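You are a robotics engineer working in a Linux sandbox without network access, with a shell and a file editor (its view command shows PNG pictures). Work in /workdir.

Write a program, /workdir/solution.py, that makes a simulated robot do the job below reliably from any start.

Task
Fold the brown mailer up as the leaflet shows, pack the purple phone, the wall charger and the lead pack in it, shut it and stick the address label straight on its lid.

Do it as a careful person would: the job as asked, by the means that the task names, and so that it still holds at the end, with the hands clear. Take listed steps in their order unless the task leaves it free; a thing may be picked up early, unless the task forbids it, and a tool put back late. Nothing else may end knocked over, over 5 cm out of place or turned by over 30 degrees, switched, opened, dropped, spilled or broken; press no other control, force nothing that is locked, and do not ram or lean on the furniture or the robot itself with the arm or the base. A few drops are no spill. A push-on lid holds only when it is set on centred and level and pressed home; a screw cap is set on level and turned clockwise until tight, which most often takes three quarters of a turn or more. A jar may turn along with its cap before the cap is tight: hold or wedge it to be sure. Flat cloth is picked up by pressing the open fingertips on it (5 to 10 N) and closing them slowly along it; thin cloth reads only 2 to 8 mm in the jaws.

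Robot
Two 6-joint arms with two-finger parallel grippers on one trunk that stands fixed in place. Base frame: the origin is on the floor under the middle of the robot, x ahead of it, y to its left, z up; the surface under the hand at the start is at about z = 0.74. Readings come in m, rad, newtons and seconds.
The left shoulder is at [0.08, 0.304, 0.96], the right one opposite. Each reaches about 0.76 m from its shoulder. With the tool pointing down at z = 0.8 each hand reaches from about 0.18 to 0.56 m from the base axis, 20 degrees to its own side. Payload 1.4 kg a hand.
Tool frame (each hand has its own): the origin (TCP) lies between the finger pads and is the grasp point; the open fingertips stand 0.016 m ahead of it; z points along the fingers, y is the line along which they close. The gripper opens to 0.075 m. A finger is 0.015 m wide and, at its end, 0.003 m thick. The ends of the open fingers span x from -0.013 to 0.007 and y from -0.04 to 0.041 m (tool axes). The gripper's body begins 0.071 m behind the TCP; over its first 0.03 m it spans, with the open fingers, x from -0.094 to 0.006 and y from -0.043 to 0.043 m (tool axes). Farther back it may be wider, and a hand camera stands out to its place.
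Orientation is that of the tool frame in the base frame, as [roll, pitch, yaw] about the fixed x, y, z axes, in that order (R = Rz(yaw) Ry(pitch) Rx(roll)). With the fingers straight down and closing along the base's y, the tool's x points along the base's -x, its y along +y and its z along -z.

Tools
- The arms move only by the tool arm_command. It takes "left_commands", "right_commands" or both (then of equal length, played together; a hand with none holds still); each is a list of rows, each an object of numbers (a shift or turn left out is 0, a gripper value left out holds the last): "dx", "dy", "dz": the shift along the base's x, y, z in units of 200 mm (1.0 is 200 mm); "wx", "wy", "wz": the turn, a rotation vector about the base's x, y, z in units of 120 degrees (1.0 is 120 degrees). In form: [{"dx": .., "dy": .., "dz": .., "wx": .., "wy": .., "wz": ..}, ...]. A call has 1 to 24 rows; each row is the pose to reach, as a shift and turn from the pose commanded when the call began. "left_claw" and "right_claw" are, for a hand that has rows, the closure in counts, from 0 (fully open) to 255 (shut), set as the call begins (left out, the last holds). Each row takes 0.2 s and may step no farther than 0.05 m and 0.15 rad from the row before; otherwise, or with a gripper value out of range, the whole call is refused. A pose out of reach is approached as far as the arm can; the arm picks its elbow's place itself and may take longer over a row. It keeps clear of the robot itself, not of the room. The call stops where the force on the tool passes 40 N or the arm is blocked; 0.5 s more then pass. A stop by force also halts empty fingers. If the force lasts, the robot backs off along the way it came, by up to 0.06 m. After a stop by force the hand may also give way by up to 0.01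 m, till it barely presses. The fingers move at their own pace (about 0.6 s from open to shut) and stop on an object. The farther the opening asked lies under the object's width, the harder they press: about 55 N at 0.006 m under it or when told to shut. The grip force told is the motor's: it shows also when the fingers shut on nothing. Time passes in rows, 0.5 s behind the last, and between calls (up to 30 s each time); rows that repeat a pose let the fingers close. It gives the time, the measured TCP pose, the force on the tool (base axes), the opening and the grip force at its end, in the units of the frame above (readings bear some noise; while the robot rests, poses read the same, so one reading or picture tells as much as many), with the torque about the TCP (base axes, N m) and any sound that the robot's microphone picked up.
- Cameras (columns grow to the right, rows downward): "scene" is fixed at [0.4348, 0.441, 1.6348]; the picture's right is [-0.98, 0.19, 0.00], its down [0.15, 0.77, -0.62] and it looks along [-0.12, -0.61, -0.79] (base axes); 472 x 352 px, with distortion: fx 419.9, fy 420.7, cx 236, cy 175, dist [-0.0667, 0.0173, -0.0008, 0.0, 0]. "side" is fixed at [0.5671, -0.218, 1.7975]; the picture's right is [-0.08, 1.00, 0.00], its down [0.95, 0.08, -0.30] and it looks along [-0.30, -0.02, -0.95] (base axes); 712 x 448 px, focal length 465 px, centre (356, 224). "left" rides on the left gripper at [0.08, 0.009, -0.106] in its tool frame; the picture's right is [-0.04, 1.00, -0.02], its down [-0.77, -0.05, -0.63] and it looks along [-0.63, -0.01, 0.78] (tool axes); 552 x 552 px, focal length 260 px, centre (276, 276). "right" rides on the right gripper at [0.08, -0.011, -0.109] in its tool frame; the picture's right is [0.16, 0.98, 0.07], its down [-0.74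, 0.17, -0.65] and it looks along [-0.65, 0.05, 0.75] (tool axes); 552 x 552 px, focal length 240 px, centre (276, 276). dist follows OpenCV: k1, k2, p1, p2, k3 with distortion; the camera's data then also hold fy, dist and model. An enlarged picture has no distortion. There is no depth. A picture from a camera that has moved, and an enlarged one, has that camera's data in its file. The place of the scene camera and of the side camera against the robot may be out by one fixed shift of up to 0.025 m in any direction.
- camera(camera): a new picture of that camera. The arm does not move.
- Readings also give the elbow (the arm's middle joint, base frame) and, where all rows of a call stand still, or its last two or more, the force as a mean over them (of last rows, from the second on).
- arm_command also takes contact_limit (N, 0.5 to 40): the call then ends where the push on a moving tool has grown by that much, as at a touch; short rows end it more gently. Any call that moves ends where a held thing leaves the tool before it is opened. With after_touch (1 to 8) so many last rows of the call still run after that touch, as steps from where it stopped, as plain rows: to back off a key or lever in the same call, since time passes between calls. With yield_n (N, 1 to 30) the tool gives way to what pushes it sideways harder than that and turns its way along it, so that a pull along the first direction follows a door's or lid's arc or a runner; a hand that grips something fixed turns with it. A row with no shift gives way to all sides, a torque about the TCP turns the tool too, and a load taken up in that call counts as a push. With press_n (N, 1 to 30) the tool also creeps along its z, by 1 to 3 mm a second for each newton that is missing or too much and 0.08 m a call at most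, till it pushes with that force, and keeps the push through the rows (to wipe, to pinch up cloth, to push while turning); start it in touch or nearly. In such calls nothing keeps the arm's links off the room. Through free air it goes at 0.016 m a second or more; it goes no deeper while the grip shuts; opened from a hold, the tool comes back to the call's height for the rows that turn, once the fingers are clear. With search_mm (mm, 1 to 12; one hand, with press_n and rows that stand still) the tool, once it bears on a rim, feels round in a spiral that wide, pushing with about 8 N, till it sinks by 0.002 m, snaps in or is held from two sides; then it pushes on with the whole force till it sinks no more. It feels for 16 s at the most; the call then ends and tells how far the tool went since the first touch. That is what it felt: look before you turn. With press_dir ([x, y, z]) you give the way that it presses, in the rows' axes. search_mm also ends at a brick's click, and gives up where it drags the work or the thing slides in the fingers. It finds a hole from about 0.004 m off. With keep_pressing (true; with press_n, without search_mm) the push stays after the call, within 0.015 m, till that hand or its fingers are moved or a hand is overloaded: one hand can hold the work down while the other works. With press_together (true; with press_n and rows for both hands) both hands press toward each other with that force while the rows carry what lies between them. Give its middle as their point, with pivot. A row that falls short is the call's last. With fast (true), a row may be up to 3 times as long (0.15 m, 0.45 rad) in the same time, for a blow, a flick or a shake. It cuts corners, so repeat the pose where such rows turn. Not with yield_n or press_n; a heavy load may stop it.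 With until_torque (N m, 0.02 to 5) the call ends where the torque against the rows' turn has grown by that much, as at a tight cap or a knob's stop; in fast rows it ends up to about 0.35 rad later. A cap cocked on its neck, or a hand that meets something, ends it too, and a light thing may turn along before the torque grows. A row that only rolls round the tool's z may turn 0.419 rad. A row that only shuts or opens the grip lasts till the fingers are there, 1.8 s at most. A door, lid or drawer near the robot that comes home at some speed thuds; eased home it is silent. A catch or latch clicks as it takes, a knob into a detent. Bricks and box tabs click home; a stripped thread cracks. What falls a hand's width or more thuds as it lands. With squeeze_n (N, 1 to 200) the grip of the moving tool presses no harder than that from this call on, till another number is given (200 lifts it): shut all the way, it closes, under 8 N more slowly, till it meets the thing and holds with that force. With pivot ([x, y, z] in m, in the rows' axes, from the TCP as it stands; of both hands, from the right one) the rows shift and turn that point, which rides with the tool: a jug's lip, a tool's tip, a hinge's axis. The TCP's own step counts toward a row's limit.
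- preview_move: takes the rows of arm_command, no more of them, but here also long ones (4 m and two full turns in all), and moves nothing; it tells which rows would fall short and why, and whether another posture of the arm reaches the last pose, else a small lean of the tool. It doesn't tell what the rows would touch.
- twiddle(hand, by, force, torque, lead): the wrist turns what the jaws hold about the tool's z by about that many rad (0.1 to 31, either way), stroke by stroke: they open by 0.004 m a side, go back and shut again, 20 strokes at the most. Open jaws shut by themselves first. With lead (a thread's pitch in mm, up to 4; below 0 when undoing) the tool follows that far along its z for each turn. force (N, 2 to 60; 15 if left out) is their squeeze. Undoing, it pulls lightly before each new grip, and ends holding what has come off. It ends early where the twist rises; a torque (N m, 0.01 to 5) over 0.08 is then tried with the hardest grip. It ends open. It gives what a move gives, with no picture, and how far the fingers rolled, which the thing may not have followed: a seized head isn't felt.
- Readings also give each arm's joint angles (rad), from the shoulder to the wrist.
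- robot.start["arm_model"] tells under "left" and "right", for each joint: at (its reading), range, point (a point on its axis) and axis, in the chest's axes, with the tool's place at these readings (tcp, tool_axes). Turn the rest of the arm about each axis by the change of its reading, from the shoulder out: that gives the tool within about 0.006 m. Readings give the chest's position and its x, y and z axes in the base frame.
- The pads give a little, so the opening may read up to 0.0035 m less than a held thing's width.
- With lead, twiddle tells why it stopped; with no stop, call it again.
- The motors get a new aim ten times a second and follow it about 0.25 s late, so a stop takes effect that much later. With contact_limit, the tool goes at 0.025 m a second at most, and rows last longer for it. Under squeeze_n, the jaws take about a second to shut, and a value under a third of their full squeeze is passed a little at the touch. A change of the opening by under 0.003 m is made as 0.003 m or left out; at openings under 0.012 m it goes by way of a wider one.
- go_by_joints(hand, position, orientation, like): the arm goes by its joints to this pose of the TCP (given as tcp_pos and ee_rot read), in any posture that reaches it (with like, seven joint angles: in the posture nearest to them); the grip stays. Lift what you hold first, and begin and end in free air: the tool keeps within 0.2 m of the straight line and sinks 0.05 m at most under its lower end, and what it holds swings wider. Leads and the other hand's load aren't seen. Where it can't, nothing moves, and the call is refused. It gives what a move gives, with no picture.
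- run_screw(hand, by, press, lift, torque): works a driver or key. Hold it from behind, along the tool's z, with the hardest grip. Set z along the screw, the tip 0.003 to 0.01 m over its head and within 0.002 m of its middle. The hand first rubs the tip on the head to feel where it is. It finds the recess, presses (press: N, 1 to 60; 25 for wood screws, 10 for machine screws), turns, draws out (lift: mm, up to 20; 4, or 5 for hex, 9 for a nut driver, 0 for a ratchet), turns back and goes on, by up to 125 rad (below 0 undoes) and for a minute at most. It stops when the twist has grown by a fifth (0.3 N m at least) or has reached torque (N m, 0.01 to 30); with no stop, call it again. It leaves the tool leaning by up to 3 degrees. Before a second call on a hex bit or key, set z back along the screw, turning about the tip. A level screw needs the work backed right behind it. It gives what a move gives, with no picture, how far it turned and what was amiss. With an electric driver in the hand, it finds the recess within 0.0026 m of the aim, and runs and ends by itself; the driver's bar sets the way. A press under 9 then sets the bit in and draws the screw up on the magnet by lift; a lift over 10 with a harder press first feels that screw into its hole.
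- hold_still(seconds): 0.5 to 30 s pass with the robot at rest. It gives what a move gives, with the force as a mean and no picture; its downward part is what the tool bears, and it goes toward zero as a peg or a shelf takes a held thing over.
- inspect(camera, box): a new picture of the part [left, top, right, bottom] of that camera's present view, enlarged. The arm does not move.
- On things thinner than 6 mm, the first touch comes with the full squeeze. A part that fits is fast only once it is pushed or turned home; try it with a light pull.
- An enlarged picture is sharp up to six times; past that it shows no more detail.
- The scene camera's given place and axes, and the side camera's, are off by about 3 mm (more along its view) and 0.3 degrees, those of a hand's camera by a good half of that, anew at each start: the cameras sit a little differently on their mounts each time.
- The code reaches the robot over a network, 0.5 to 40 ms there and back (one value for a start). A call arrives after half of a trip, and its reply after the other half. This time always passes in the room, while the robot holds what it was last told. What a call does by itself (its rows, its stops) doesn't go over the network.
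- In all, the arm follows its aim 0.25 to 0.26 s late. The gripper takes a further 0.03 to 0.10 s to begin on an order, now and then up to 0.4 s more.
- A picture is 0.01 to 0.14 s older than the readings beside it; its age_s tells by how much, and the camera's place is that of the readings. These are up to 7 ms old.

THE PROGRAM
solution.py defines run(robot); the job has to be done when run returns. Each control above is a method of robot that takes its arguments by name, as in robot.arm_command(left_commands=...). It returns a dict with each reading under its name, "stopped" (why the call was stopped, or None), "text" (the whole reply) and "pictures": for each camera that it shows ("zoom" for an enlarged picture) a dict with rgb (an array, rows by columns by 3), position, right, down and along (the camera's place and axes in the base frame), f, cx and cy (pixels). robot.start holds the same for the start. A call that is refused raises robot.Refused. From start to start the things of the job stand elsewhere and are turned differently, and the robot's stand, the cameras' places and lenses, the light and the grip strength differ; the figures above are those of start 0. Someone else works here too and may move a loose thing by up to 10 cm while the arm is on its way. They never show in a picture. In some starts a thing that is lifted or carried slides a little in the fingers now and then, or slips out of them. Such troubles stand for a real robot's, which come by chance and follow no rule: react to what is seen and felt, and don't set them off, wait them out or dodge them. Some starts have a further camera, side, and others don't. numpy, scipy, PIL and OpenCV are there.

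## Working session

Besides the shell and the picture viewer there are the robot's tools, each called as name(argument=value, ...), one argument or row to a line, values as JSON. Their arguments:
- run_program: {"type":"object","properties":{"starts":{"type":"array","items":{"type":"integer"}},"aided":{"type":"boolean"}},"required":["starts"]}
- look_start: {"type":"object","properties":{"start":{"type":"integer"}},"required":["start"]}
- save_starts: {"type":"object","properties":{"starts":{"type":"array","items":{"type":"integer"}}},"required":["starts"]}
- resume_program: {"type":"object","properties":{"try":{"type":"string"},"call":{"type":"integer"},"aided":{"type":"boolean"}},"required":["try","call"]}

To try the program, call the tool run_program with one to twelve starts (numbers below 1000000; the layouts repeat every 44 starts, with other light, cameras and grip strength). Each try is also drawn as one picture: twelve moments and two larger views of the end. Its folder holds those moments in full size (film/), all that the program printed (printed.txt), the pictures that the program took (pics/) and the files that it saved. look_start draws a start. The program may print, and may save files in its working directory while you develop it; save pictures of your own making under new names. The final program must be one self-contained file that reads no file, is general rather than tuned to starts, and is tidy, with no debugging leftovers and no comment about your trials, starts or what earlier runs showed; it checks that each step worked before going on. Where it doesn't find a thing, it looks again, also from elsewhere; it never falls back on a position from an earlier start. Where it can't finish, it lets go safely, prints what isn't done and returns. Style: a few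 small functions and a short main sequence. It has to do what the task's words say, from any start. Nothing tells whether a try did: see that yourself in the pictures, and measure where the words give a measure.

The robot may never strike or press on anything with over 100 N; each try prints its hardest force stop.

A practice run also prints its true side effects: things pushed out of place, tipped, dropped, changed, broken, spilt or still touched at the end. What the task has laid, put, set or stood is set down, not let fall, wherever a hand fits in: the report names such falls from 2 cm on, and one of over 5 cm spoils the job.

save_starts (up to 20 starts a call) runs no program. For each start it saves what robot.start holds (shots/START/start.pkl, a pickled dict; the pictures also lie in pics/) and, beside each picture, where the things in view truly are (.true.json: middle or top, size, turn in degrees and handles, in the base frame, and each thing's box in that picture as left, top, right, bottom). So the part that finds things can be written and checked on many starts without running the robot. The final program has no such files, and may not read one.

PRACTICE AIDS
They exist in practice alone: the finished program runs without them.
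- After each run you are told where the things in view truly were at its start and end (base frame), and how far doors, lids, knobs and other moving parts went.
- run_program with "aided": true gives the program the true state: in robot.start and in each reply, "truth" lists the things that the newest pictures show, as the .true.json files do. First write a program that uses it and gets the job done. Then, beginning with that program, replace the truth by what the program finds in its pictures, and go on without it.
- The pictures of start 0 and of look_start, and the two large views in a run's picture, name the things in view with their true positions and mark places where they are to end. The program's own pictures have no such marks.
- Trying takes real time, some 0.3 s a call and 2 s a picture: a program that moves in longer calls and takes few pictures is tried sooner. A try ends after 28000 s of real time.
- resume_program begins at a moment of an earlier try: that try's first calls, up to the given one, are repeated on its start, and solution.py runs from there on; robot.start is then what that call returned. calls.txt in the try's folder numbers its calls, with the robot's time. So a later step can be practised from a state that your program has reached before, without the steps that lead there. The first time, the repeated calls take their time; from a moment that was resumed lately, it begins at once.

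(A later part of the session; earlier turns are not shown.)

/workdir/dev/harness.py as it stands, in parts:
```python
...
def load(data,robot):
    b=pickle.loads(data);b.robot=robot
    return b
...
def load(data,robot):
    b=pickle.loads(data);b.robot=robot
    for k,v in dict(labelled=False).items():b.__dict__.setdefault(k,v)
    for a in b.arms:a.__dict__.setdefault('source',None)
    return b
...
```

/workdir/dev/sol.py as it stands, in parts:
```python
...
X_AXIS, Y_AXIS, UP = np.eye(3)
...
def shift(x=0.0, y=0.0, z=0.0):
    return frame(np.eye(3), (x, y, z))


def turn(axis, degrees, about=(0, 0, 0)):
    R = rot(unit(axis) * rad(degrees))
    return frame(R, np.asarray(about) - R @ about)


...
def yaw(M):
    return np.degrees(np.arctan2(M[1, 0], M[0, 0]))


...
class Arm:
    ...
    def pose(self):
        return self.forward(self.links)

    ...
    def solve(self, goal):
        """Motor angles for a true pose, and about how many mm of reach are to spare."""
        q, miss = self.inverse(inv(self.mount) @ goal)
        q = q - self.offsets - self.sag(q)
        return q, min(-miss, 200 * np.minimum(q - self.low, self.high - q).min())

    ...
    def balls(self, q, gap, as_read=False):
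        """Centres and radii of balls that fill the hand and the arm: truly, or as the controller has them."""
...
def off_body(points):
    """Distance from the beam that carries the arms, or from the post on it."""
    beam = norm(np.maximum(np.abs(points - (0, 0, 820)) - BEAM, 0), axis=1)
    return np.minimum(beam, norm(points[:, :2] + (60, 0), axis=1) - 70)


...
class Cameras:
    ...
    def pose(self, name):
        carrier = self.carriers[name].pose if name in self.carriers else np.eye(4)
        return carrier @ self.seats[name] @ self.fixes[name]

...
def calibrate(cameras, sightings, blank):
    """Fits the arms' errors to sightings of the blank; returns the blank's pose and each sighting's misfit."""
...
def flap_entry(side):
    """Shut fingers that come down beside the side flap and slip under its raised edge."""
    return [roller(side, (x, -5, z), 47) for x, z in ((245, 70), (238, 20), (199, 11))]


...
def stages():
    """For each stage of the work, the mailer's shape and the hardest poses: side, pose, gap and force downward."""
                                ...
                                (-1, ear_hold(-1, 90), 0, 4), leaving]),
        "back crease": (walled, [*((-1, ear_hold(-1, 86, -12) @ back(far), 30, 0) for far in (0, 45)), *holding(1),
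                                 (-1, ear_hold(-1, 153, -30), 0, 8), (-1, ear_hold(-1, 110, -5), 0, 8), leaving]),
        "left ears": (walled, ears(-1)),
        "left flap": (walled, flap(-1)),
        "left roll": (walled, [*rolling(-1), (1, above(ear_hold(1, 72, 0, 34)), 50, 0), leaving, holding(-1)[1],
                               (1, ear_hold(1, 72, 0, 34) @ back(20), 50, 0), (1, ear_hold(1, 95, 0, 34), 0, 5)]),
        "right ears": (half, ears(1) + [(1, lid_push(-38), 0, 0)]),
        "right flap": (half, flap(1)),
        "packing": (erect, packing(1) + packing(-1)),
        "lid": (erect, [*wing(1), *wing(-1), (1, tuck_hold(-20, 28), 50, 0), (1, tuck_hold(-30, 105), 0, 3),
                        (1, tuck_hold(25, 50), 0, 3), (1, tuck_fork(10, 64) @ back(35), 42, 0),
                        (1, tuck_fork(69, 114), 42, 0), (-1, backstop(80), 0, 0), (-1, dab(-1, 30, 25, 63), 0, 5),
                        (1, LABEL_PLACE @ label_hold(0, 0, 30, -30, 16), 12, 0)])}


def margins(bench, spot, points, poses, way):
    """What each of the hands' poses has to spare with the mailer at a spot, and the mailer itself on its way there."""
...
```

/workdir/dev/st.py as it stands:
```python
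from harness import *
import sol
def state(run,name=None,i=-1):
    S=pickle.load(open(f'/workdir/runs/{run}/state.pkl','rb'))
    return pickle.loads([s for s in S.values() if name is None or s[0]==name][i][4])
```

run_program(
  starts=[637,646,643,648,649,2025,2028,2035,2040,2050],
  aided=true,
)

```text
start 637: the program ran to its end; ended at 1319 s after 901 calls; force stops 0; side effects: none; picture: runs/129_start637/film.png
truly, at the start (base frame, m): brown mailer middle [0.3, 0.0, 0.749], turned -57.0 degrees; purple phone middle [0.22, 0.259, 0.756], turned -78.0 degrees; brown mailer inside top [0.303, 0.003, 0.75], turned -57.0 degrees; wall charger middle [0.346, 0.237, 0.756], turned -103.0 degrees; lead pack middle [0.432, 0.189, 0.758], turned -127.0 degrees; address label middle [0.418, -0.315, 0.823], turned -73.0 degrees; brown mailer left lid wing middle [0.389, 0.184, 0.749], turned to 0.0 degrees (shut 90.0, open 0.0); brown mailer front wall middle [0.227, -0.047, 0.749], turned to 0.0 degrees (shut 90.0, open 0.0); brown mailer left back ear middle [0.31, 0.142, 0.749], turned to 0.0 degrees (shut 90.0, open 0.0); brown mailer right front ear middle [0.29, -0.141, 0.749], turned to -0.0 degrees (shut 90.0, open 0.0); brown mailer right outer wall middle [0.366, -0.102, 0.749], turned to -0.0 degrees (shut 90.0, open 0.0); brown mailer right wall top middle [0.384, -0.13, 0.749], turned to -0.0 degrees (shut 90.0, open 0.0); brown mailer lid middle [0.445, 0.094, 0.749], turned to -0.0 degrees (shut 90.0, open 0.0); brown mailer back wall middle [0.373, 0.048, 0.749], turned to -0.0 degrees (shut 90.0, open 0.0); brown mailer left outer wall middle [0.234, 0.103, 0.749], turned to 0.0 degrees (shut 90.0, open 0.0); brown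 mailer left wall top middle [0.216, 0.131, 0.749], turned to -0.0 degrees (shut 90.0, open 0.0)
truly, at the end (base frame, m): brown mailer middle [0.398, 0.024, 0.749], turned -90.0 degrees; purple phone middle [0.387, 0.021, 0.758], turned 176.0 degrees; brown mailer inside top [0.402, 0.024, 0.75], turned -90.0 degrees; wall charger middle [0.387, 0.018, 0.789], turned -92.0 degrees; lead pack middle [0.388, 0.02, 0.773], turned 88.0 degrees; address label middle [0.397, -0.005, 0.81], turned -91.0 degrees; blue phone plug middle [0.306, -0.518, 0.752], turned -94.0 degrees; label feeder middle [0.457, -0.304, 0.786], turned -73.0 degrees; blue usb plug middle [0.302, -0.573, 0.753], turned -94.0 degrees; blue lead middle [0.197, -0.537, 0.75]; black banana plug middle [0.3, -0.631, 0.754], turned -94.0 degrees; brown mailer left wall top middle [0.398, 0.113, 0.811], turned to 88.4 degrees (shut 90.0, open 0.0); brown mailer left front ear middle [0.367, 0.113, 0.779], turned to 89.5 degrees (shut 90.0, open 0.0); brown mailer left outer wall middle [0.398, 0.115, 0.78], turned to 89.6 degrees (shut 90.0, open 0.0); brown mailer left lid wing middle [0.398, 0.106, 0.786], turned to 91.1 degrees (shut 90.0, open 0.0); brown mailer left inner wall middle [0.398, 0.11, 0.781], turned to 90.9 degrees (shut 90.0, open 0.0)
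truly, parts that move: brown mailer left lid wing turns from 90 (shut) to 0 (open) degrees: 0 at the start, -11.5 to 163.4 on the way, 91.1 at the end; brown mailer front wall turns from 90 (shut) to 0 (open) degrees: 0 at the start, 0 to 159.5 on the way, 89.2 at the end; brown mailer left back ear turns from 90 (shut) to 0 (open) degrees: 0 at the start, -26.2 to 145.5 on the way, 89.5 at the end; brown mailer right front ear turns from 90 (shut) to 0 (open) degrees: -0 at the start, -51.1 to 150.4 on the way, 89.5 at the end; brown mailer right outer wall turns from 90 (shut) to 0 (open) degrees: -0 at the start, -0.6 to 90.4 on the way, 89.6 at the end; brown mailer right wall top turns from 90 (shut) to 0 (open) degrees: -0 at the start, -0.1 to 104 on the way, 87.2 at the end; brown mailer lid turns from 90 (shut) to 0 (open) degrees: -0 at the start, -30.1 to 91.2 on the way, 91 at the end; brown mailer back wall turns from 90 (shut) to 0 (open) degrees: -0 at the start, -1.7 to 147.5 on the way, 91.2 at the end

start 646: the program ran to its end; ended at 1045 s after 682 calls; force stops 0; side effects: none; picture: runs/129_start646/film.png
truly, at the start (base frame, m): brown mailer middle [0.235, 0.097, 0.75], turned -80.0 degrees; purple phone middle [0.491, 0.331, 0.757], turned -79.0 degrees; brown mailer inside top [0.239, 0.098, 0.751], turned -80.0 degrees; wall charger middle [0.25, 0.412, 0.757], turned 158.0 degrees; lead pack middle [0.392, 0.44, 0.757], turned 106.0 degrees; address label middle [0.402, -0.199, 0.824], turned -60.0 degrees; brown mailer right outer wall middle [0.256, -0.023, 0.75], turned to -0.0 degrees (shut 90.0, open 0.0); brown mailer right back ear middle [0.339, 0.001, 0.75], turned to 0.0 degrees (shut 90.0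, open 0.0); brown mailer back wall middle [0.321, 0.112, 0.75], turned to -0.0 degrees (shut 90.0, open 0.0); brown mailer right wall top middle [0.262, -0.056, 0.75], turned to 0.0 degrees (shut 90.0, open 0.0); brown mailer right front ear middle [0.171, -0.029, 0.75], turned to -0.0 degrees (shut 90.0, open 0.0); brown mailer front wall middle [0.15, 0.082, 0.75], turned to -0.0 degrees (shut 90.0, open 0.0); brown mailer right inner wall middle [0.268, -0.088, 0.75], turned to 0.0 degrees (shut 90.0, open 0.0); brown mailer right lid wing middle [0.425, 0.023, 0.75], turned to 0.0 degrees (shut 90.0, open 0.0); brown mailer lid middle [0.406, 0.127, 0.75], turned to -0.0 degrees (shut 90.0, open 0.0); brown mailer left inner wall middle [0.203, 0.282, 0.75], turned to 0.0 degrees (shut 90.0, open 0.0)
truly, at the end (base frame, m): brown mailer middle [0.363, 0.179, 0.75], turned -91.0 degrees; purple phone middle [0.48, 0.413, 0.757], turned 10.0 degrees; brown mailer inside top [0.367, 0.179, 0.751], turned -91.0 degrees; wall charger middle [0.25, 0.412, 0.757], turned 157.0 degrees; lead pack middle [0.382, 0.477, 0.757], turned -168.0 degrees; address label middle [0.399, -0.199, 0.824], turned -57.0 degrees; brown mailer tuck flap middle [0.456, 0.178, 0.945], turned to 0.0 degrees (shut 90.0, open 0.0); brown mailer left lid wing middle [0.437, 0.284, 0.867], turned to 1.1 degrees (shut 90.0, open 0.0); brown mailer left wall top middle [0.365, 0.268, 0.812], turned to 88.8 degrees (shut 90.0, open 0.0); brown mailer lid middle [0.435, 0.178, 0.865], turned to -12.7 degrees (shut 90.0, open 0.0); brown mailer left inner wall middle [0.364, 0.265, 0.782], turned to 90.6 degrees (shut 90.0, open 0.0); brown mailer left outer wall middle [0.365, 0.27, 0.782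], turned to 89.6 degrees (shut 90.0, open 0.0); brown mailer front wall middle [0.307, 0.18, 0.781], turned to 90.8 degrees (shut 90.0, open 0.0); brown mailer left back ear middle [0.397, 0.268, 0.781], turned to 89.5 degrees (shut 90.0, open 0.0); brown mailer right lid wing middle [0.434, 0.072, 0.867], turned to -0.0 degrees (shut 90.0, open 0.0); label feeder middle [0.433, -0.177, 0.787], turned -57.0 degrees
truly, parts that move: brown mailer right outer wall turns from 90 (shut) to 0 (open) degrees: -0 at the start, -0 to 1.9 on the way, 0.5 at the end; brown mailer right back ear turns from 90 (shut) to 0 (open) degrees: 0 at the start, -4.7 to 150.6 on the way, 86 at the end; brown mailer back wall turns from 90 (shut) to 0 (open) degrees: -0 at the start, -0.3 to 147.7 on the way, 87.9 at the end; brown mailer right wall top turns from 90 (shut) to 0 (open) degrees: 0 at the start, -0.1 to 2.5 on the way, -0 at the end; brown mailer right front ear turns from 90 (shut) to 0 (open) degrees: -0 at the start, -10.6 to 152.5 on the way, 87.3 at the end; brown mailer front wall turns from 90 (shut) to 0 (open) degrees: -0 at the start, -0 to 146 on the way, 90.8 at the end; brown mailer right inner wall turns from 90 (shut) to 0 (open) degrees: 0 at the start, -0.1 to 2 on the way, 0.2 at the end; brown mailer right lid wing turns from 90 (shut) to 0 (open) degrees: 0 at the start, -1.2 to 1.3 on the way, -0 at the end

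start 643: the program ran to its end; ended at 1070 s after 745 calls; force stops 0; side effects: none; picture: runs/129_start643/film.png
truly, at the start (base frame, m): brown mailer middle [0.254, -0.087, 0.745], turned -90.0 degrees; purple phone middle [0.383, 0.143, 0.752], turned -178.0 degrees; brown mailer inside top [0.258, -0.087, 0.746], turned -90.0 degrees; wall charger middle [0.528, 0.071, 0.752], turned -163.0 degrees; lead pack middle [0.49, 0.179, 0.752], turned -18.0 degrees; address label middle [0.407, -0.38, 0.819], turned -112.0 degrees; brown mailer right back ear middle [0.339, -0.2, 0.745], turned to 0.0 degrees (shut 90.0, open 0.0); brown mailer left inner wall middle [0.254, 0.101, 0.745], turned to 0.0 degrees (shut 90.0, open 0.0); brown mailer right lid wing middle [0.428, -0.193, 0.745], turned to 0.0 degrees (shut 90.0, open 0.0); brown mailer left wall top middle [0.254, 0.068, 0.745], turned to 0.0 degrees (shut 90.0, open 0.0); brown mailer back wall middle [0.341, -0.087, 0.745], turned to -0.0 degrees (shut 90.0, open 0.0); brown mailer left back ear middle [0.339, 0.026, 0.745], turned to 0.0 degrees (shut 90.0, open 0.0); brown mailer right outer wall middle [0.253, -0.209, 0.745], turned to -0.0 degrees (shut 90.0, open 0.0); brown mailer left outer wall middle [0.254, 0.035, 0.745], turned to -0.0 degrees (shut 90.0, open 0.0); brown mailer lid middle [0.427, -0.087, 0.745], turned to -0.0 degrees (shut 90.0, open 0.0); brown mailer right wall top middle [0.253, -0.242, 0.745], turned to 0.0 degrees (shut 90.0, open 0.0)
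truly, at the end (base frame, m): brown mailer middle [0.393, -0.003, 0.745], turned -91.0 degrees; purple phone middle [0.381, -0.01, 0.754], turned -180.0 degrees; brown mailer inside top [0.397, -0.003, 0.746], turned -91.0 degrees; wall charger middle [0.382, 0.002, 0.785], turned 90.0 degrees; lead pack middle [0.383, -0.008, 0.769], turned -92.0 degrees; address label middle [0.394, -0.033, 0.806], turned -90.0 degrees; label feeder middle [0.445, -0.395, 0.782], turned -112.0 degrees; blue phone plug middle [0.284, -0.59, 0.748], turned -99.0 degrees; blue lead middle [0.173, -0.601, 0.746]; blue usb plug middle [0.275, -0.646, 0.749], turned -99.0 degrees; brown mailer left wall top middle [0.394, 0.086, 0.807], turned to 87.3 degrees (shut 90.0, open 0.0); brown mailer right wall top middle [0.392, -0.092, 0.807], turned to 87.3 degrees (shut 90.0, open 0.0); brown mailer left front ear middle [0.363, 0.086, 0.775], turned to 89.5 degrees (shut 90.0, open 0.0); brown mailer right front ear middle [0.36, -0.091, 0.775], turned to 89.5 degrees (shut 90.0, open 0.0); black banana plug middle [0.268, -0.703, 0.75], turned -99.0 degrees; brown mailer left outer wall middle [0.394, 0.088, 0.776], turned to 89.6 degrees (shut 90.0, open 0.0)
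truly, parts that move: brown mailer right back ear turns from 90 (shut) to 0 (open) degrees: 0 at the start, -4.9 to 152.3 on the way, 89.5 at the end; brown mailer left inner wall turns from 90 (shut) to 0 (open) degrees: 0 at the start, 0 to 95.7 on the way, 92 at the end; brown mailer right lid wing turns from 90 (shut) to 0 (open) degrees: 0 at the start, 0 to 166.7 on the way, 92.7 at the end; brown mailer left wall top turns from 90 (shut) to 0 (open) degrees: 0 at the start, 0 to 103.7 on the way, 87.3 at the end; brown mailer back wall turns from 90 (shut) to 0 (open) degrees: -0 at the start, -2.3 to 147.7 on the way, 91.2 at the end; brown mailer left back ear turns from 90 (shut) to 0 (open) degrees: 0 at the start, -26.4 to 146.2 on the way, 89.5 at the end; brown mailer right outer wall turns from 90 (shut) to 0 (open) degrees: -0 at the start, -0 to 90.4 on the way, 89.6 at the end; brown mailer left outer wall turns from 90 (shut) to 0 (open) degrees: -0 at the start, -1 to 90.4 on the way, 89.6 at the end

start 648: the program ran to its end; ended at 1120 s after 773 calls; force stops 1, the hardest at 40 N; side effects: none; picture: runs/129_start648/film.png
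truly, at the start (base frame, m): brown mailer middle [0.404, 0.006, 0.736], turned -40.0 degrees; purple phone middle [0.285, 0.274, 0.743], turned 153.0 degrees; brown mailer inside top [0.407, 0.009, 0.737], turned -40.0 degrees; wall charger middle [0.42, 0.244, 0.745], turned -148.0 degrees; lead pack middle [0.539, 0.226, 0.745], turned 164.0 degrees; address label middle [0.506, -0.242, 0.81], turned -111.0 degrees; blue lead middle [0.453, -0.517, 0.737]; brown mailer left lid wing middle [0.435, 0.207, 0.736], turned to -0.0 degrees (shut 90.0, open 0.0); brown mailer left back ear middle [0.372, 0.144, 0.736], turned to 0.0 degrees (shut 90.0, open 0.0); brown mailer left inner wall middle [0.26, 0.126, 0.736], turned to -0.0 degrees (shut 90.0, open 0.0); brown mailer left wall top middle [0.285, 0.105, 0.736], turned to -0.0 degrees (shut 90.0, open 0.0); brown mailer left outer wall middle [0.311, 0.084, 0.736], turned to 0.0 degrees (shut 90.0, open 0.0); blue phone plug middle [0.553, -0.469, 0.739], turned -79.0 degrees; black lead middle [0.473, -0.629, 0.737]; blue usb plug middle [0.564, -0.524, 0.74], turned -79.0 degrees; brown mailer lid middle [0.515, 0.138, 0.736], turned to -0.0 degrees (shut 90.0, open 0.0)
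truly, at the end (base frame, m): brown mailer middle [0.405, 0.0, 0.736], turned -90.0 degrees; purple phone middle [0.388, -0.002, 0.745], turned 176.0 degrees; brown mailer inside top [0.409, 0.0, 0.737], turned -90.0 degrees; wall charger middle [0.392, 0.016, 0.776], turned 87.0 degrees; lead pack middle [0.391, 0.008, 0.76], turned 87.0 degrees; address label middle [0.403, -0.031, 0.797], turned -90.0 degrees; blue lead middle [0.453, -0.517, 0.737]; label feeder middle [0.544, -0.256, 0.773], turned -111.0 degrees; blue phone plug middle [0.553, -0.469, 0.739], turned -79.0 degrees; brown mailer right wall top middle [0.406, -0.088, 0.798], turned to 87.5 degrees (shut 90.0, open 0.0); brown mailer left wall top middle [0.405, 0.089, 0.798], turned to 88.6 degrees (shut 90.0, open 0.0); black lead middle [0.473, -0.629, 0.737]; blue usb plug middle [0.564, -0.524, 0.74], turned -79.0 degrees; brown mailer right front ear middle [0.374, -0.088, 0.766], turned to 89.5 degrees (shut 90.0, open 0.0); brown mailer left front ear middle [0.373, 0.089, 0.766], turned to 89.5 degrees (shut 90.0, open 0.0); brown mailer right outer wall middle [0.406, -0.091, 0.767], turned to 89.6 degrees (shut 90.0, open 0.0)
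truly, parts that move: brown mailer left lid wing turns from 90 (shut) to 0 (open) degrees: -0 at the start, -13 to 163.6 on the way, 91.2 at the end; brown mailer left back ear turns from 90 (shut) to 0 (open) degrees: 0 at the start, -26.7 to 145.7 on the way, 89.5 at the end; brown mailer left inner wall turns from 90 (shut) to 0 (open) degrees: -0 at the start, -0 to 105.9 on the way, 90.7 at the end; brown mailer left wall top turns from 90 (shut) to 0 (open) degrees: -0 at the start, -0 to 103.4 on the way, 88.6 at the end; brown mailer left outer wall turns from 90 (shut) to 0 (open) degrees: 0 at the start, -1.3 to 90.4 on the way, 89.6 at the end; brown mailer lid turns from 90 (shut) to 0 (open) degrees: -0 at the start, -32.2 to 91.3 on the way, 91 at the end; brown mailer right front ear turns from 90 (shut) to 0 (open) degrees: -0 at the start, -13.8 to 153.6 on the way, 89.5 at the end; brown mailer front wall turns from 90 (shut) to 0 (open) degrees: 0 at the start, 0 to 147.5 on the way, 89.2 at the end

start 649: the program ran to its end; ended at 1001 s after 696 calls; force stops 1, the hardest at 40 N; side effects: none; picture: runs/129_start649/film.png
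truly, at the start (base frame, m): brown mailer middle [0.349, -0.106, 0.732], turned -93.0 degrees; purple phone middle [0.28, 0.233, 0.738], turned 82.0 degrees; brown mailer inside top [0.353, -0.106, 0.733], turned -93.0 degrees; wall charger middle [0.341, 0.33, 0.739], turned -163.0 degrees; lead pack middle [0.435, 0.237, 0.739], turned -133.0 degrees; address label middle [0.474, -0.376, 0.806], turned -75.0 degrees; brown mailer front wall middle [0.262, -0.101, 0.732], turned to 0.0 degrees (shut 90.0, open 0.0); brown mailer right front ear middle [0.257, -0.214, 0.732], turned to -0.0 degrees (shut 90.0, open 0.0); brown mailer right outer wall middle [0.342, -0.228, 0.732], turned to -0.0 degrees (shut 90.0, open 0.0); brown mailer right wall top middle [0.34, -0.261, 0.732], turned to 0.0 degrees (shut 90.0, open 0.0); brown mailer back wall middle [0.436, -0.111, 0.732], turned to -0.0 degrees (shut 90.0, open 0.0); brown mailer right back ear middle [0.428, -0.224, 0.732], turned to 0.0 degrees (shut 90.0, open 0.0); brown mailer right inner wall middle [0.338, -0.294, 0.732], turned to 0.0 degrees (shut 90.0, open 0.0); brown mailer left front ear middle [0.27, 0.012, 0.732], turned to -0.0 degrees (shut 90.0, open 0.0); brown mailer left outer wall middle [0.356, 0.016, 0.732], turned to -0.0 degrees (shut 90.0, open 0.0); brown mailer left back ear middle [0.441, 0.002, 0.732], turned to 0.0 degrees (shut 90.0, open 0.0)
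truly, at the end (base frame, m): brown mailer middle [0.407, -0.005, 0.732], turned -90.0 degrees; purple phone middle [0.396, -0.002, 0.74], turned -2.0 degrees; brown mailer inside top [0.411, -0.005, 0.733], turned -90.0 degrees; wall charger middle [0.396, 0.008, 0.772], turned 87.0 degrees; lead pack middle [0.396, 0.002, 0.756], turned -92.0 degrees; address label middle [0.405, -0.033, 0.793], turned -90.0 degrees; blue lead middle [0.38, -0.538, 0.733]; label feeder middle [0.513, -0.365, 0.768], turned -75.0 degrees; blue phone plug middle [0.484, -0.499, 0.735], turned -84.0 degrees; blue usb plug middle [0.49, -0.554, 0.735], turned -84.0 degrees; black lead middle [0.39, -0.651, 0.733]; brown mailer right wall top middle [0.406, -0.094, 0.794], turned to 87.6 degrees (shut 90.0, open 0.0); black banana plug middle [0.498, -0.612, 0.736], turned -84.0 degrees; brown mailer left wall top middle [0.408, 0.084, 0.794], turned to 87.3 degrees (shut 90.0, open 0.0); brown mailer right front ear middle [0.375, -0.093, 0.762], turned to 89.5 degrees (shut 90.0, open 0.0); brown mailer right outer wall middle [0.406, -0.096, 0.763], turned to 89.6 degrees (shut 90.0, open 0.0)
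truly, parts that move: brown mailer front wall turns from 90 (shut) to 0 (open) degrees: 0 at the start, 0 to 149.4 on the way, 89.2 at the end; brown mailer right front ear turns from 90 (shut) to 0 (open) degrees: -0 at the start, -18.8 to 154.8 on the way, 89.5 at the end; brown mailer right outer wall turns from 90 (shut) to 0 (open) degrees: -0 at the start, -0 to 90.4 on the way, 89.6 at the end; brown mailer right wall top turns from 90 (shut) to 0 (open) degrees: 0 at the start, 0 to 103.8 on the way, 87.6 at the end; brown mailer back wall turns from 90 (shut) to 0 (open) degrees: -0 at the start, -2.6 to 147.6 on the way, 91.2 at the end; brown mailer right back ear turns from 90 (shut) to 0 (open) degrees: 0 at the start, -4.5 to 151.8 on the way, 89.5 at the end; brown mailer right inner wall turns from 90 (shut) to 0 (open) degrees: 0 at the start, 0 to 102.2 on the way, 92.3 at the end; brown mailer left front ear turns from 90 (shut) to 0 (open) degrees: -0 at the start, -18.8 to 152.4 on the way, 89.5 at the end

start 2025: the program ran to its end; ended at 936 s after 610 calls; force stops 0; side effects: none; picture: runs/129_start2025/film.png
truly, at the start (base frame, m): brown mailer middle [0.315, 0.036, 0.743], turned -91.0 degrees; purple phone middle [0.376, 0.336, 0.749], turned 58.0 degrees; brown mailer inside top [0.319, 0.036, 0.744], turned -91.0 degrees; wall charger middle [0.566, 0.234, 0.75], turned -128.0 degrees; lead pack middle [0.496, 0.357, 0.75], turned 136.0 degrees; address label middle [0.469, -0.295, 0.817], turned -100.0 degrees; brown mailer right front ear middle [0.228, -0.076, 0.743], turned to -0.0 degrees (shut 90.0, open 0.0); brown mailer right outer wall middle [0.314, -0.086, 0.743], turned to -0.0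 degrees (shut 90.0, open 0.0); brown mailer right wall top middle [0.313, -0.12, 0.743], turned to 0.0 degrees (shut 90.0, open 0.0); brown mailer front wall middle [0.229, 0.037, 0.743], turned to 0.0 degrees (shut 90.0, open 0.0); brown mailer right inner wall middle [0.313, -0.152, 0.743], turned to 0.0 degrees (shut 90.0, open 0.0); brown mailer right back ear middle [0.399, -0.078, 0.743], turned to 0.0 degrees (shut 90.0, open 0.0); brown mailer back wall middle [0.402, 0.035, 0.743], turned to -0.0 degrees (shut 90.0, open 0.0); brown mailer left front ear middle [0.231, 0.15, 0.743], turned to -0.0 degrees (shut 90.0, open 0.0); brown mailer left outer wall middle [0.317, 0.158, 0.743], turned to -0.0 degrees (shut 90.0, open 0.0); brown mailer right lid wing middle [0.488, -0.072, 0.743], turned to 0.0 degrees (shut 90.0, open 0.0)
truly, at the end (base frame, m): brown mailer middle [0.389, -0.013, 0.743], turned -94.0 degrees; purple phone middle [0.373, -0.006, 0.751], turned -5.0 degrees; wall charger middle [0.373, 0.003, 0.783], turned 85.0 degrees; lead pack middle [0.373, -0.006, 0.767], turned 85.0 degrees; address label middle [0.387, -0.039, 0.804], turned -93.0 degrees; blue lead middle [0.355, -0.479, 0.744]; blue phone plug middle [0.46, -0.441, 0.746], turned -85.0 degrees; blue usb plug middle [0.466, -0.497, 0.746], turned -85.0 degrees; black lead middle [0.364, -0.592, 0.744]; label feeder middle [0.509, -0.302, 0.779], turned -100.0 degrees; black banana plug middle [0.473, -0.554, 0.747], turned -85.0 degrees; brown mailer right wall top middle [0.384, -0.101, 0.805], turned to 88.0 degrees (shut 90.0, open 0.0); black banana plug middle [0.478, -0.61, 0.747], turned -85.0 degrees; brown mailer left wall top middle [0.395, 0.076, 0.805],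 turned to 88.5 degrees (shut 90.0, open 0.0); brown mailer right front ear middle [0.352, -0.099, 0.773], turned to 89.5 degrees (shut 90.0, open 0.0); brown mailer right outer wall middle [0.383, -0.104, 0.774], turned to 89.6 degrees (shut 90.0, open 0.0)
truly, parts that move: brown mailer right front ear turns from 90 (shut) to 0 (open) degrees: -0 at the start, -27.4 to 153.8 on the way, 89.5 at the end; brown mailer right outer wall turns from 90 (shut) to 0 (open) degrees: -0 at the start, -0 to 90.4 on the way, 89.6 at the end; brown mailer right wall top turns from 90 (shut) to 0 (open) degrees: 0 at the start, 0 to 104 on the way, 88 at the end; brown mailer front wall turns from 90 (shut) to 0 (open) degrees: 0 at the start, 0 to 152.8 on the way, 89.3 at the end; brown mailer right inner wall turns from 90 (shut) to 0 (open) degrees: 0 at the start, -0.1 to 94.8 on the way, 91.9 at the end; brown mailer right back ear turns from 90 (shut) to 0 (open) degrees: 0 at the start, -5.1 to 151.3 on the way, 89.5 at the end; brown mailer back wall turns from 90 (shut) to 0 (open) degrees: -0 at the start, -2.6 to 147.8 on the way, 91.1 at the end; brown mailer left front ear turns from 90 (shut) to 0 (open) degrees: -0 at the start, -27.4 to 155.4 on the way, 89.5 at the end

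start 2028: the program ran to its end; ended at 963 s after 622 calls; force stops 0; side effects: none; picture: runs/129_start2028/film.png
truly, at the start (base frame, m): brown mailer middle [0.408, -0.012, 0.736], turned -110.0 degrees; purple phone middle [0.622, 0.203, 0.743], turned -127.0 degrees; brown mailer inside top [0.412, -0.013, 0.737], turned -110.0 degrees; wall charger middle [0.33, 0.228, 0.743], turned -94.0 degrees; lead pack middle [0.555, 0.292, 0.743], turned -172.0 degrees; address label middle [0.488, -0.35, 0.81], turned -110.0 degrees; brown mailer right front ear middle [0.289, -0.089, 0.736], turned to -0.0 degrees (shut 90.0, open 0.0); brown mailer right outer wall middle [0.366, -0.127, 0.736], turned to -0.0 degrees (shut 90.0, open 0.0); brown mailer right wall top middle [0.355, -0.158, 0.736], turned to 0.0 degrees (shut 90.0, open 0.0); brown mailer right inner wall middle [0.344, -0.189, 0.736], turned to 0.0 degrees (shut 90.0, open 0.0); brown mailer front wall middle [0.327, 0.017, 0.736], turned to 0.0 degrees (shut 90.0, open 0.0); brown mailer right back ear middle [0.45, -0.148, 0.736], turned to 0.0 degrees (shut 90.0, open 0.0); brown mailer back wall middle [0.49, -0.042, 0.736], turned to -0.0 degrees (shut 90.0, open 0.0); brown mailer right lid wing middle [0.536, -0.171, 0.736], turned to 0.0 degrees (shut 90.0, open 0.0); brown mailer left front ear middle [0.366, 0.123, 0.736], turned to -0.0 degrees (shut 90.0, open 0.0); brown mailer left outer wall middle [0.45, 0.103, 0.736], turned to -0.0 degrees (shut 90.0, open 0.0)
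truly, at the end (base frame, m): brown mailer middle [0.401, -0.005, 0.736], turned -90.0 degrees; purple phone middle [0.384, -0.001, 0.745], turned -179.0 degrees; brown mailer inside top [0.405, -0.005, 0.737], turned -90.0 degrees; wall charger middle [0.384, -0.015, 0.776], turned -89.0 degrees; lead pack middle [0.385, 0.003, 0.76], turned 91.0 degrees; address label middle [0.399, -0.032, 0.797], turned -89.0 degrees; blue lead middle [0.286, -0.491, 0.737]; blue phone plug middle [0.396, -0.473, 0.739], turned -95.0 degrees; blue usb plug middle [0.391, -0.528, 0.74], turned -95.0 degrees; black lead middle [0.275, -0.604, 0.737]; black banana plug middle [0.388, -0.586, 0.741], turned -95.0 degrees; label feeder middle [0.527, -0.365, 0.773], turned -110.0 degrees; black banana plug middle [0.383, -0.642, 0.741], turned -95.0 degrees; brown mailer right wall top middle [0.402, -0.094, 0.798], turned to 87.3 degrees (shut 90.0, open 0.0); brown mailer left wall top middle [0.401, 0.084, 0.798], turned to 89.3 degrees (shut 90.0, open 0.0); brown mailer right front ear middle [0.37, -0.094, 0.766], turned to 89.5 degrees (shut 90.0, open 0.0)
truly, parts that move: brown mailer right front ear turns from 90 (shut) to 0 (open) degrees: -0 at the start, -13 to 153 on the way, 89.5 at the end; brown mailer right outer wall turns from 90 (shut) to 0 (open) degrees: -0 at the start, -0 to 90.4 on the way, 89.6 at the end; brown mailer right wall top turns from 90 (shut) to 0 (open) degrees: 0 at the start, 0 to 103.8 on the way, 87.3 at the end; brown mailer right inner wall turns from 90 (shut) to 0 (open) degrees: 0 at the start, 0 to 96 on the way, 92.2 at the end; brown mailer front wall turns from 90 (shut) to 0 (open) degrees: 0 at the start, 0 to 147.2 on the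 way, 89.2 at the end; brown mailer right back ear turns from 90 (shut) to 0 (open) degrees: 0 at the start, -4.8 to 150.1 on the way, 89.5 at the end; brown mailer back wall turns from 90 (shut) to 0 (open) degrees: -0 at the start, -1.3 to 147.7 on the way, 91.1 at the end; brown mailer right lid wing turns from 90 (shut) to 0 (open) degrees: 0 at the start, -1.2 to 163.1 on the way, 91 at the end

start 2035: the program ran to its end; ended at 963 s after 626 calls; force stops 0; side effects: none; picture: runs/129_start2035/film.png
truly, at the start (base frame, m): brown mailer middle [0.359, 0.011, 0.748], turned -104.0 degrees; purple phone middle [0.565, 0.162, 0.755], turned -110.0 degrees; brown mailer inside top [0.363, 0.01, 0.749], turned -104.0 degrees; wall charger middle [0.393, 0.3, 0.755], turned -59.0 degrees; lead pack middle [0.562, 0.265, 0.755], turned -141.0 degrees; address label middle [0.444, -0.294, 0.822], turned -117.0 degrees; brown mailer left inner wall middle [0.406, 0.193, 0.748], turned to 0.0 degrees (shut 90.0, open 0.0); brown mailer left front ear middle [0.304, 0.142, 0.748], turned to -0.0 degrees (shut 90.0, open 0.0); blue lead middle [0.32, -0.521, 0.749]; brown mailer left wall top middle [0.397, 0.161, 0.748], turned to 0.0 degrees (shut 90.0, open 0.0); brown mailer left outer wall middle [0.389, 0.129, 0.748], turned to -0.0 degrees (shut 90.0, open 0.0); blue phone plug middle [0.43, -0.508, 0.751], turned -97.0 degrees; blue usb plug middle [0.423, -0.563, 0.752], turned -97.0 degrees; brown mailer left back ear middle [0.47, 0.1, 0.748], turned to 0.0 degrees (shut 90.0, open 0.0); brown mailer front wall middle [0.275, 0.032, 0.748], turned to 0.0 degrees (shut 90.0, open 0.0); label feeder middle [0.48, -0.312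, 0.785], turned -117.0 degrees
truly, at the end (base frame, m): brown mailer middle [0.382, -0.003, 0.748], turned -91.0 degrees; purple phone middle [0.378, -0.01, 0.757], turned 1.0 degrees; brown mailer inside top [0.386, -0.003, 0.749], turned -91.0 degrees; wall charger middle [0.381, -0.01, 0.788], turned -90.0 degrees; lead pack middle [0.378, 0.003, 0.772], turned 90.0 degrees; address label middle [0.378, -0.031, 0.809], turned -91.0 degrees; blue lead middle [0.32, -0.521, 0.749]; label feeder middle [0.48, -0.312, 0.785], turned -117.0 degrees; blue phone plug middle [0.43, -0.508, 0.751], turned -97.0 degrees; blue usb plug middle [0.423, -0.563, 0.752], turned -97.0 degrees; black lead middle [0.303, -0.634, 0.749]; black banana plug middle [0.417, -0.621, 0.753], turned -97.0 degrees; brown mailer right wall top middle [0.38, -0.092, 0.81], turned to 87.0 degrees (shut 90.0, open 0.0); brown mailer left wall top middle [0.384, 0.086, 0.81], turned to 89.0 degrees (shut 90.0, open 0.0); brown mailer right front ear middle [0.349, -0.091, 0.778], turned to 89.5 degrees (shut 90.0, open 0.0); brown mailer right outer wall middle [0.38, -0.094, 0.779], turned to 89.6 degrees (shut 90.0, open 0.0)
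truly, parts that move: brown mailer left inner wall turns from 90 (shut) to 0 (open) degrees: 0 at the start, 0 to 103.9 on the way, 90.3 at the end; brown mailer left front ear turns from 90 (shut) to 0 (open) degrees: -0 at the start, -13.8 to 150.7 on the way, 89.5 at the end; brown mailer left wall top turns from 90 (shut) to 0 (open) degrees: 0 at the start, 0 to 103.5 on the way, 89 at the end; brown mailer left outer wall turns from 90 (shut) to 0 (open) degrees: -0 at the start, -1 to 90.4 on the way, 89.6 at the end; brown mailer left back ear turns from 90 (shut) to 0 (open) degrees: 0 at the start, -27.1 to 146.4 on the way, 89.5 at the end; brown mailer front wall turns from 90 (shut) to 0 (open) degrees: 0 at the start, 0 to 147.6 on the way, 89.2 at the end; brown mailer right inner wall turns from 90 (shut) to 0 (open) degrees: 0 at the start, -0.1 to 95.3 on the way, 92.6 at the end; brown mailer right wall top turns from 90 (shut) to 0 (open) degrees: 0 at the start, 0 to 103.9 on the way, 87 at the end

start 2040: the program ran to its end; ended at 985 s after 653 calls; force stops 0; side effects: none; picture: runs/129_start2040/film.png
truly, at the start (base frame, m): brown mailer middle [0.43, -0.046, 0.746], turned -129.0 degrees; purple phone middle [0.489, 0.18, 0.752], turned -90.0 degrees; brown mailer inside top [0.433, -0.048, 0.747], turned -129.0 degrees; wall charger middle [0.45, 0.298, 0.753], turned 83.0 degrees; lead pack middle [0.369, 0.274, 0.753], turned 91.0 degrees; address label middle [0.555, -0.362, 0.82], turned -76.0 degrees; brown mailer right wall top middle [0.332, -0.167, 0.746], turned to -0.0 degrees (shut 90.0, open 0.0); brown mailer right outer wall middle [0.353, -0.141, 0.746], turned to -0.0 degrees (shut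 90.0, open 0.0); brown mailer right front ear middle [0.292, -0.08, 0.746], turned to -0.0 degrees (shut 90.0, open 0.0); brown mailer right inner wall middle [0.312, -0.192, 0.746], turned to -0.0 degrees (shut 90.0, open 0.0); brown mailer right back ear middle [0.425, -0.187, 0.746], turned to -0.0 degrees (shut 90.0, open 0.0); brown mailer left front ear middle [0.434, 0.096, 0.746], turned to 0.0 degrees (shut 90.0, open 0.0); brown mailer front wall middle [0.362, 0.009, 0.746], turned to 0.0 degrees (shut 90.0, open 0.0); brown mailer back wall middle [0.497, -0.1, 0.746], turned to -0.0 degrees (shut 90.0, open 0.0); brown mailer right lid wing middle [0.499, -0.237, 0.746], turned to 0.0 degrees (shut 90.0, open 0.0); brown mailer left wall top middle [0.527, 0.075, 0.746], turned to -0.0 degrees (shut 90.0, open 0.0)
truly, at the end (base frame, m): brown mailer middle [0.391, 0.002, 0.746], turned -92.0 degrees; purple phone middle [0.381, -0.004, 0.754], turned -179.0 degrees; brown mailer inside top [0.395, 0.002, 0.747], turned -92.0 degrees; wall charger middle [0.381, 0.006, 0.786], turned 91.0 degrees; lead pack middle [0.38, -0.002, 0.77], turned 91.0 degrees; address label middle [0.388, -0.029, 0.807], turned -92.0 degrees; blue lead middle [0.446, -0.515, 0.747]; blue phone plug middle [0.549, -0.473, 0.749], turned -82.0 degrees; label feeder middle [0.595, -0.352, 0.782], turned -76.0 degrees; brown mailer left wall top middle [0.394, 0.091, 0.808], turned to 87.0 degrees (shut 90.0, open 0.0); black lead middle [0.46, -0.629, 0.747]; brown mailer right wall top middle [0.387, -0.087, 0.808], turned to 87.5 degrees (shut 90.0, open 0.0); blue usb plug middle [0.557, -0.528, 0.749], turned -82.0 degrees; brown mailer left front ear middle [0.362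, 0.092, 0.776], turned to 89.5 degrees (shut 90.0, open 0.0); brown mailer left outer wall middle [0.394, 0.093, 0.777], turned to 89.6 degrees (shut 90.0, open 0.0); brown mailer right front ear middle [0.356, -0.085, 0.776], turned to 89.5 degrees (shut 90.0, open 0.0)
truly, parts that move: brown mailer right wall top turns from 90 (shut) to 0 (open) degrees: -0 at the start, -0.1 to 103.5 on the way, 87.5 at the end; brown mailer right outer wall turns from 90 (shut) to 0 (open) degrees: -0 at the start, -0 to 90.4 on the way, 89.6 at the end; brown mailer right front ear turns from 90 (shut) to 0 (open) degrees: -0 at the start, -16.1 to 154.5 on the way, 89.5 at the end; brown mailer right inner wall turns from 90 (shut) to 0 (open) degrees: -0 at the start, -0 to 95.1 on the way, 91.8 at the end; brown mailer right back ear turns from 90 (shut) to 0 (open) degrees: -0 at the start, -5.5 to 152 on the way, 89.5 at the end; brown mailer left front ear turns from 90 (shut) to 0 (open) degrees: 0 at the start, -16.1 to 149 on the way, 89.5 at the end; brown mailer front wall turns from 90 (shut) to 0 (open) degrees: 0 at the start, 0 to 148.3 on the way, 89.2 at the end; brown mailer back wall turns from 90 (shut) to 0 (open) degrees: -0 at the start, -1.7 to 148.1 on the way, 91.2 at the end

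start 2050: the program ran to its end; ended at 1028 s after 671 calls; force stops 0; side effects: none; picture: runs/129_start2050/film.png
truly, at the start (base frame, m): brown mailer middle [0.325, -0.051, 0.749], turned -93.0 degrees; purple phone middle [0.26, 0.248, 0.756], turned 94.0 degrees; brown mailer inside top [0.329, -0.051, 0.75], turned -93.0 degrees; wall charger middle [0.575, 0.251, 0.756], turned -18.0 degrees; lead pack middle [0.497, 0.163, 0.756], turned 13.0 degrees; address label middle [0.472, -0.366, 0.823], turned -116.0 degrees; brown mailer right outer wall middle [0.319, -0.173, 0.749], turned to -0.0 degrees (shut 90.0, open 0.0); brown mailer right wall top middle [0.318, -0.206, 0.749], turned to 0.0 degrees (shut 90.0, open 0.0); brown mailer right front ear middle [0.234, -0.16, 0.749], turned to -0.0 degrees (shut 90.0, open 0.0); brown mailer right inner wall middle [0.316, -0.239, 0.749], turned to 0.0 degrees (shut 90.0, open 0.0); brown mailer right back ear middle [0.405, -0.168, 0.749], turned to 0.0 degrees (shut 90.0, open 0.0); brown mailer front wall middle [0.239, -0.046, 0.749], turned to 0.0 degrees (shut 90.0, open 0.0); brown mailer left inner wall middle [0.335, 0.137, 0.749], turned to 0.0 degrees (shut 90.0, open 0.0); brown mailer left wall top middle [0.333, 0.104, 0.749], turned to 0.0 degrees (shut 90.0, open 0.0); brown mailer back wall middle [0.412, -0.055, 0.749], turned to -0.0 degrees (shut 90.0, open 0.0); brown mailer left outer wall middle [0.332, 0.071, 0.749], turned to -0.0 degrees (shut 90.0, open 0.0)
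truly, at the end (base frame, m): brown mailer middle [0.387, -0.001, 0.749], turned -91.0 degrees; purple phone middle [0.371, 0.002, 0.758], turned -3.0 degrees; brown mailer inside top [0.391, -0.001, 0.75], turned -91.0 degrees; wall charger middle [0.373, -0.003, 0.789], turned -92.0 degrees; lead pack middle [0.374, 0.001, 0.773], turned -94.0 degrees; address label middle [0.389, -0.029, 0.81], turned -90.0 degrees; label feeder middle [0.508, -0.384, 0.786], turned -116.0 degrees; blue lead middle [0.338, -0.583, 0.75]; blue phone plug middle [0.445, -0.553, 0.752], turned -89.0 degrees; blue usb plug middle [0.446, -0.609, 0.753], turned -89.0 degrees; brown mailer left wall top middle [0.388, 0.088, 0.811], turned to 88.2 degrees (shut 90.0, open 0.0); brown mailer right wall top middle [0.386, -0.09, 0.811], turned to 87.6 degrees (shut 90.0, open 0.0); brown mailer left front ear middle [0.356, 0.088, 0.779], turned to 89.5 degrees (shut 90.0, open 0.0); brown mailer left outer wall middle [0.388, 0.09, 0.78], turned to 89.6 degrees (shut 90.0, open 0.0); brown mailer right outer wall middle [0.386, -0.092, 0.78], turned to 89.6 degrees (shut 90.0, open 0.0); black lead middle [0.339, -0.698, 0.75]
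truly, parts that move: brown mailer right outer wall turns from 90 (shut) to 0 (open) degrees: -0 at the start, -0 to 90.4 on the way, 89.6 at the end; brown mailer right wall top turns from 90 (shut) to 0 (open) degrees: 0 at the start, 0 to 103.8 on the way, 87.6 at the end; brown mailer right front ear turns from 90 (shut) to 0 (open) degrees: -0 at the start, -13.4 to 154.8 on the way, 89.5 at the end; brown mailer right inner wall turns from 90 (shut) to 0 (open) degrees: 0 at the start, 0 to 106.9 on the way, 92.4 at the end; brown mailer right back ear turns from 90 (shut) to 0 (open) degrees: 0 at the start, -5.3 to 151.9 on the way, 89.5 at the end; brown mailer front wall turns from 90 (shut) to 0 (open) degrees: 0 at the start, 0 to 147.3 on the way, 89.3 at the end; brown mailer left inner wall turns from 90 (shut) to 0 (open) degrees: 0 at the start, 0 to 107.4 on the way, 91.1 at the end; brown mailer left wall top turns from 90 (shut) to 0 (open) degrees: 0 at the start, 0 to 103 on the way, 88.2 at the end
```

```bash
cd /workdir; ./sum | cut -c1-170 | grep -v '^##.*xxx' | sed -E 's/^(## [0-9_a-z]+):.*/\1/; s/\| [0-9 -]+$//' 
```

```text
## 129_start2025
END t935 phone -6 -16 8 89 | pack -6 -16 24 179 | charg -15 -17 40 179 | label 26 -0 61 1 
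## 129_start2028
END t962 phone -4 -17 9 -89 | pack -8 -16 24 -179 | charg 10 -17 40 1 | label 27 -2 61 1 
## 129_start2035
END t962 phone 7 -4 9 92 | pack -6 -4 24 -179 | charg 7 -1 40 1 | label 28 -4 61 -0 
## 129_start2040
END t984 phone 6 -10 8 -87 | pack 4 -11 24 -177 | charg -4 -10 40 -177 | label 31 -2 61 0 
## 129_start2050
END t1027 phone -3 -16 9 88 | pack -2 -13 24 -3 | charg 2 -14 40 -1 | label 28 2 61 1 
## 129_start637
T calibrate_on_blank 48 the arms could not be calibrated
END t1318 phone 3 -11 9 -94 | pack 4 -10 24 178 | charg 6 -11 40 -2 | label 29 -1 61 -1 
## 129_start643
END t1069 phone 7 -12 9 -89 | pack 5 -10 24 -1 | charg -5 -11 40 -179 | label 30 2 61 1 
## 129_start646
NEAR 363 raise_sid/fold_ear7 6
NEAR 384 raise_sid/lift_side_6 -7
T fold_right_side 384 right hand (row 1: the arm would meet the robot's body; short by 0.013 m and 0.017 rad)
While letting go: right hand (row 1: the arm would meet the robot's body; short by 0.014 m and 0.035 rad)
NEAR 442 raise_sid/lift_side_6 -7
T fold_right_side 442 right hand (row 2: the arm would meet the robot's body; short by 0.013 m and 0.0 rad)
While letting go: right hand (row 1: the arm would meet the robot's body; short by 0.011 m and 0.017 rad)
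GAVE UP folding the mailer
END t1045 phone -236 113 7 101 | pack -298 14 7 -77 | charg -231 -117 7 -112 | label 377 43 74 34 
## 129_start648
NEAR 437 raise_sid/lean_lid_b3 7
NEAR 448 raise_sid/fold_ear7 3
END t1118 phone 2 -17 9 -94 | pack -8 -14 24 177 | charg -16 -13 40 177 | label 31 -2 61 0 
## 129_start649
END t1000 phone -3 -11 8 88 | pack -7 -11 24 -2 | charg -13 -11 40 177 | label 28 -2 61 0 
```

```bash
cd /workdir && grep -E '^cal|MOVED' runs/129_start637/log.txt | head -5; grep -h '^cal' runs/12[79]*/log.txt | awk '{printf "%s/%s/%s ",$2,$3,$4}'; echo; cat > /tmp/a.py <<'E'
from st import *
b=state('129_start646','trouble',0);a=b.right
print({k:(np.round(v[:2,3]).tolist(),round(yaw(v))) for k,v in b.spots.items() if 'right' in k},b.box.pose[:2,3],yaw(b.box.pose))
def rep(P,gap=0):
    q,sp=a.solve(P);c,r=a.balls(q,gap);cr=a.balls(q,gap,True)[0]
    fx=b.fixtures.query(c)[0]-r;bd=off_body(cr)-r
    return f"q{np.round(np.degrees(q))} fix{fx.min():.0f}#{fx.argmin()} body{bd.min():.0f}#{bd.argmin()} {cr[bd.argmin()]} {c[bd.argmin()]}"
for P in flap_entry(1):print(rep(b.box.pose@P))
print('actual',rep(a.pose))
st=stages()['right flap']
for S in b.spots['right flap'],shift(330,240,b.table)@turn(UP,-70):print(np.round(np.minimum(list(margins(b,S,*st,[S])),99)))
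C,s,B,sights=pickle.load(open('/workdir/runs/129_start637/cal48.pkl','rb'))
B2,e=sol.calibrate(C,s,B);print([x[0].name[0] for x in s],e)
print([None if x[2] is None else (*np.round(x[2][:2,3]).tolist(),round(yaw(x[2]))) for x in sights])
E
./py /tmp/a.py
```

```text
cal 15 1.1 4.1 W [-10.8  -2.2   6.9]
cal 18 1.3 2.7 W [-11.5  -1.8   7.2]
18/1.3/1.7 18/0.8/1.7 18/0.9/14.6 18/1.2/4.2 18/1.0/1.4 18/0.7/1.0 17/1.3/3.0 17/0.9/1.4 18/0.8/1.3 18/0.7/1.4 18/0.9/1.5 18/0.7/1.3 18/0.8/1.2 18/0.8/1.3 18/1.1/1.5 15/1.1/4.1 18/1.3/2.7 18/0.7/1.2 18/1.0/2.1 18/0.8/1.8 18/0.9/1.4 
{'right ears': ([400.0, 160.0], -85), 'right flap': ([360.0, 160.0], -95)} [361.4 161.6] -95.25759250244548
q[ 28.   9. 165. -53.  77.  56.] fix41#23 body23#37 [ 183.7 -103.5  869.5] [ 190.1 -104.1  860.2]
q[ 30.  31. 164. -74.  78.  57.] fix1#19 body18#37 [183.2 -96.4 820.6] [190.6 -97.2 810.2]
q[ 37.  34. 158. -73.  85.  61.] fix3#20 body21#37 [186.3 -57.2 812.7] [194.2 -58.  801.7]
actual q[ 28.   9. 165. -54.  77.  56.] fix43#23 body24#37 [ 183.9 -102.7  870.1] [ 190.4 -103.3  860.8]
[ 3. -4. -3. 28. 16. 11. 47. 20. 99. 99.]
[32.  6. 38. 74. 29. 24. -7.  9. 99. 99.]
cal 15 1.1 4.1 W [0. 0. 0.]
['l', 'l', 'l', 'l', 'l', 'l', 'l', 'l', 'l', 'r', 'r', 'r', 'r', 'r', 'r'] [0.9 0.8 1.3 1.3 0.9 0.9 1.5 0.8 1.1 1.4 4.1 1.2 1.  1.1 1.3]
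[(302.0, -9.0, -57), (295.0, -6.0, -57), (292.0, 6.0, -56), (296.0, 9.0, -56), (299.0, 11.0, -56), (300.0, 9.0, -56), (294.0, 7.0, -56), (297.0, 8.0, -56), (294.0, 3.0, -56), (299.0, 10.0, -56), (294.0, 5.0, -56), None, (305.0, 36.0, -56), (316.0, 22.0, -56), None, (312.0, 10.0, -56), (305.0, 32.0, -56), (308.0, 3.0, -56), None, (303.0, 8.0, -57)]
```

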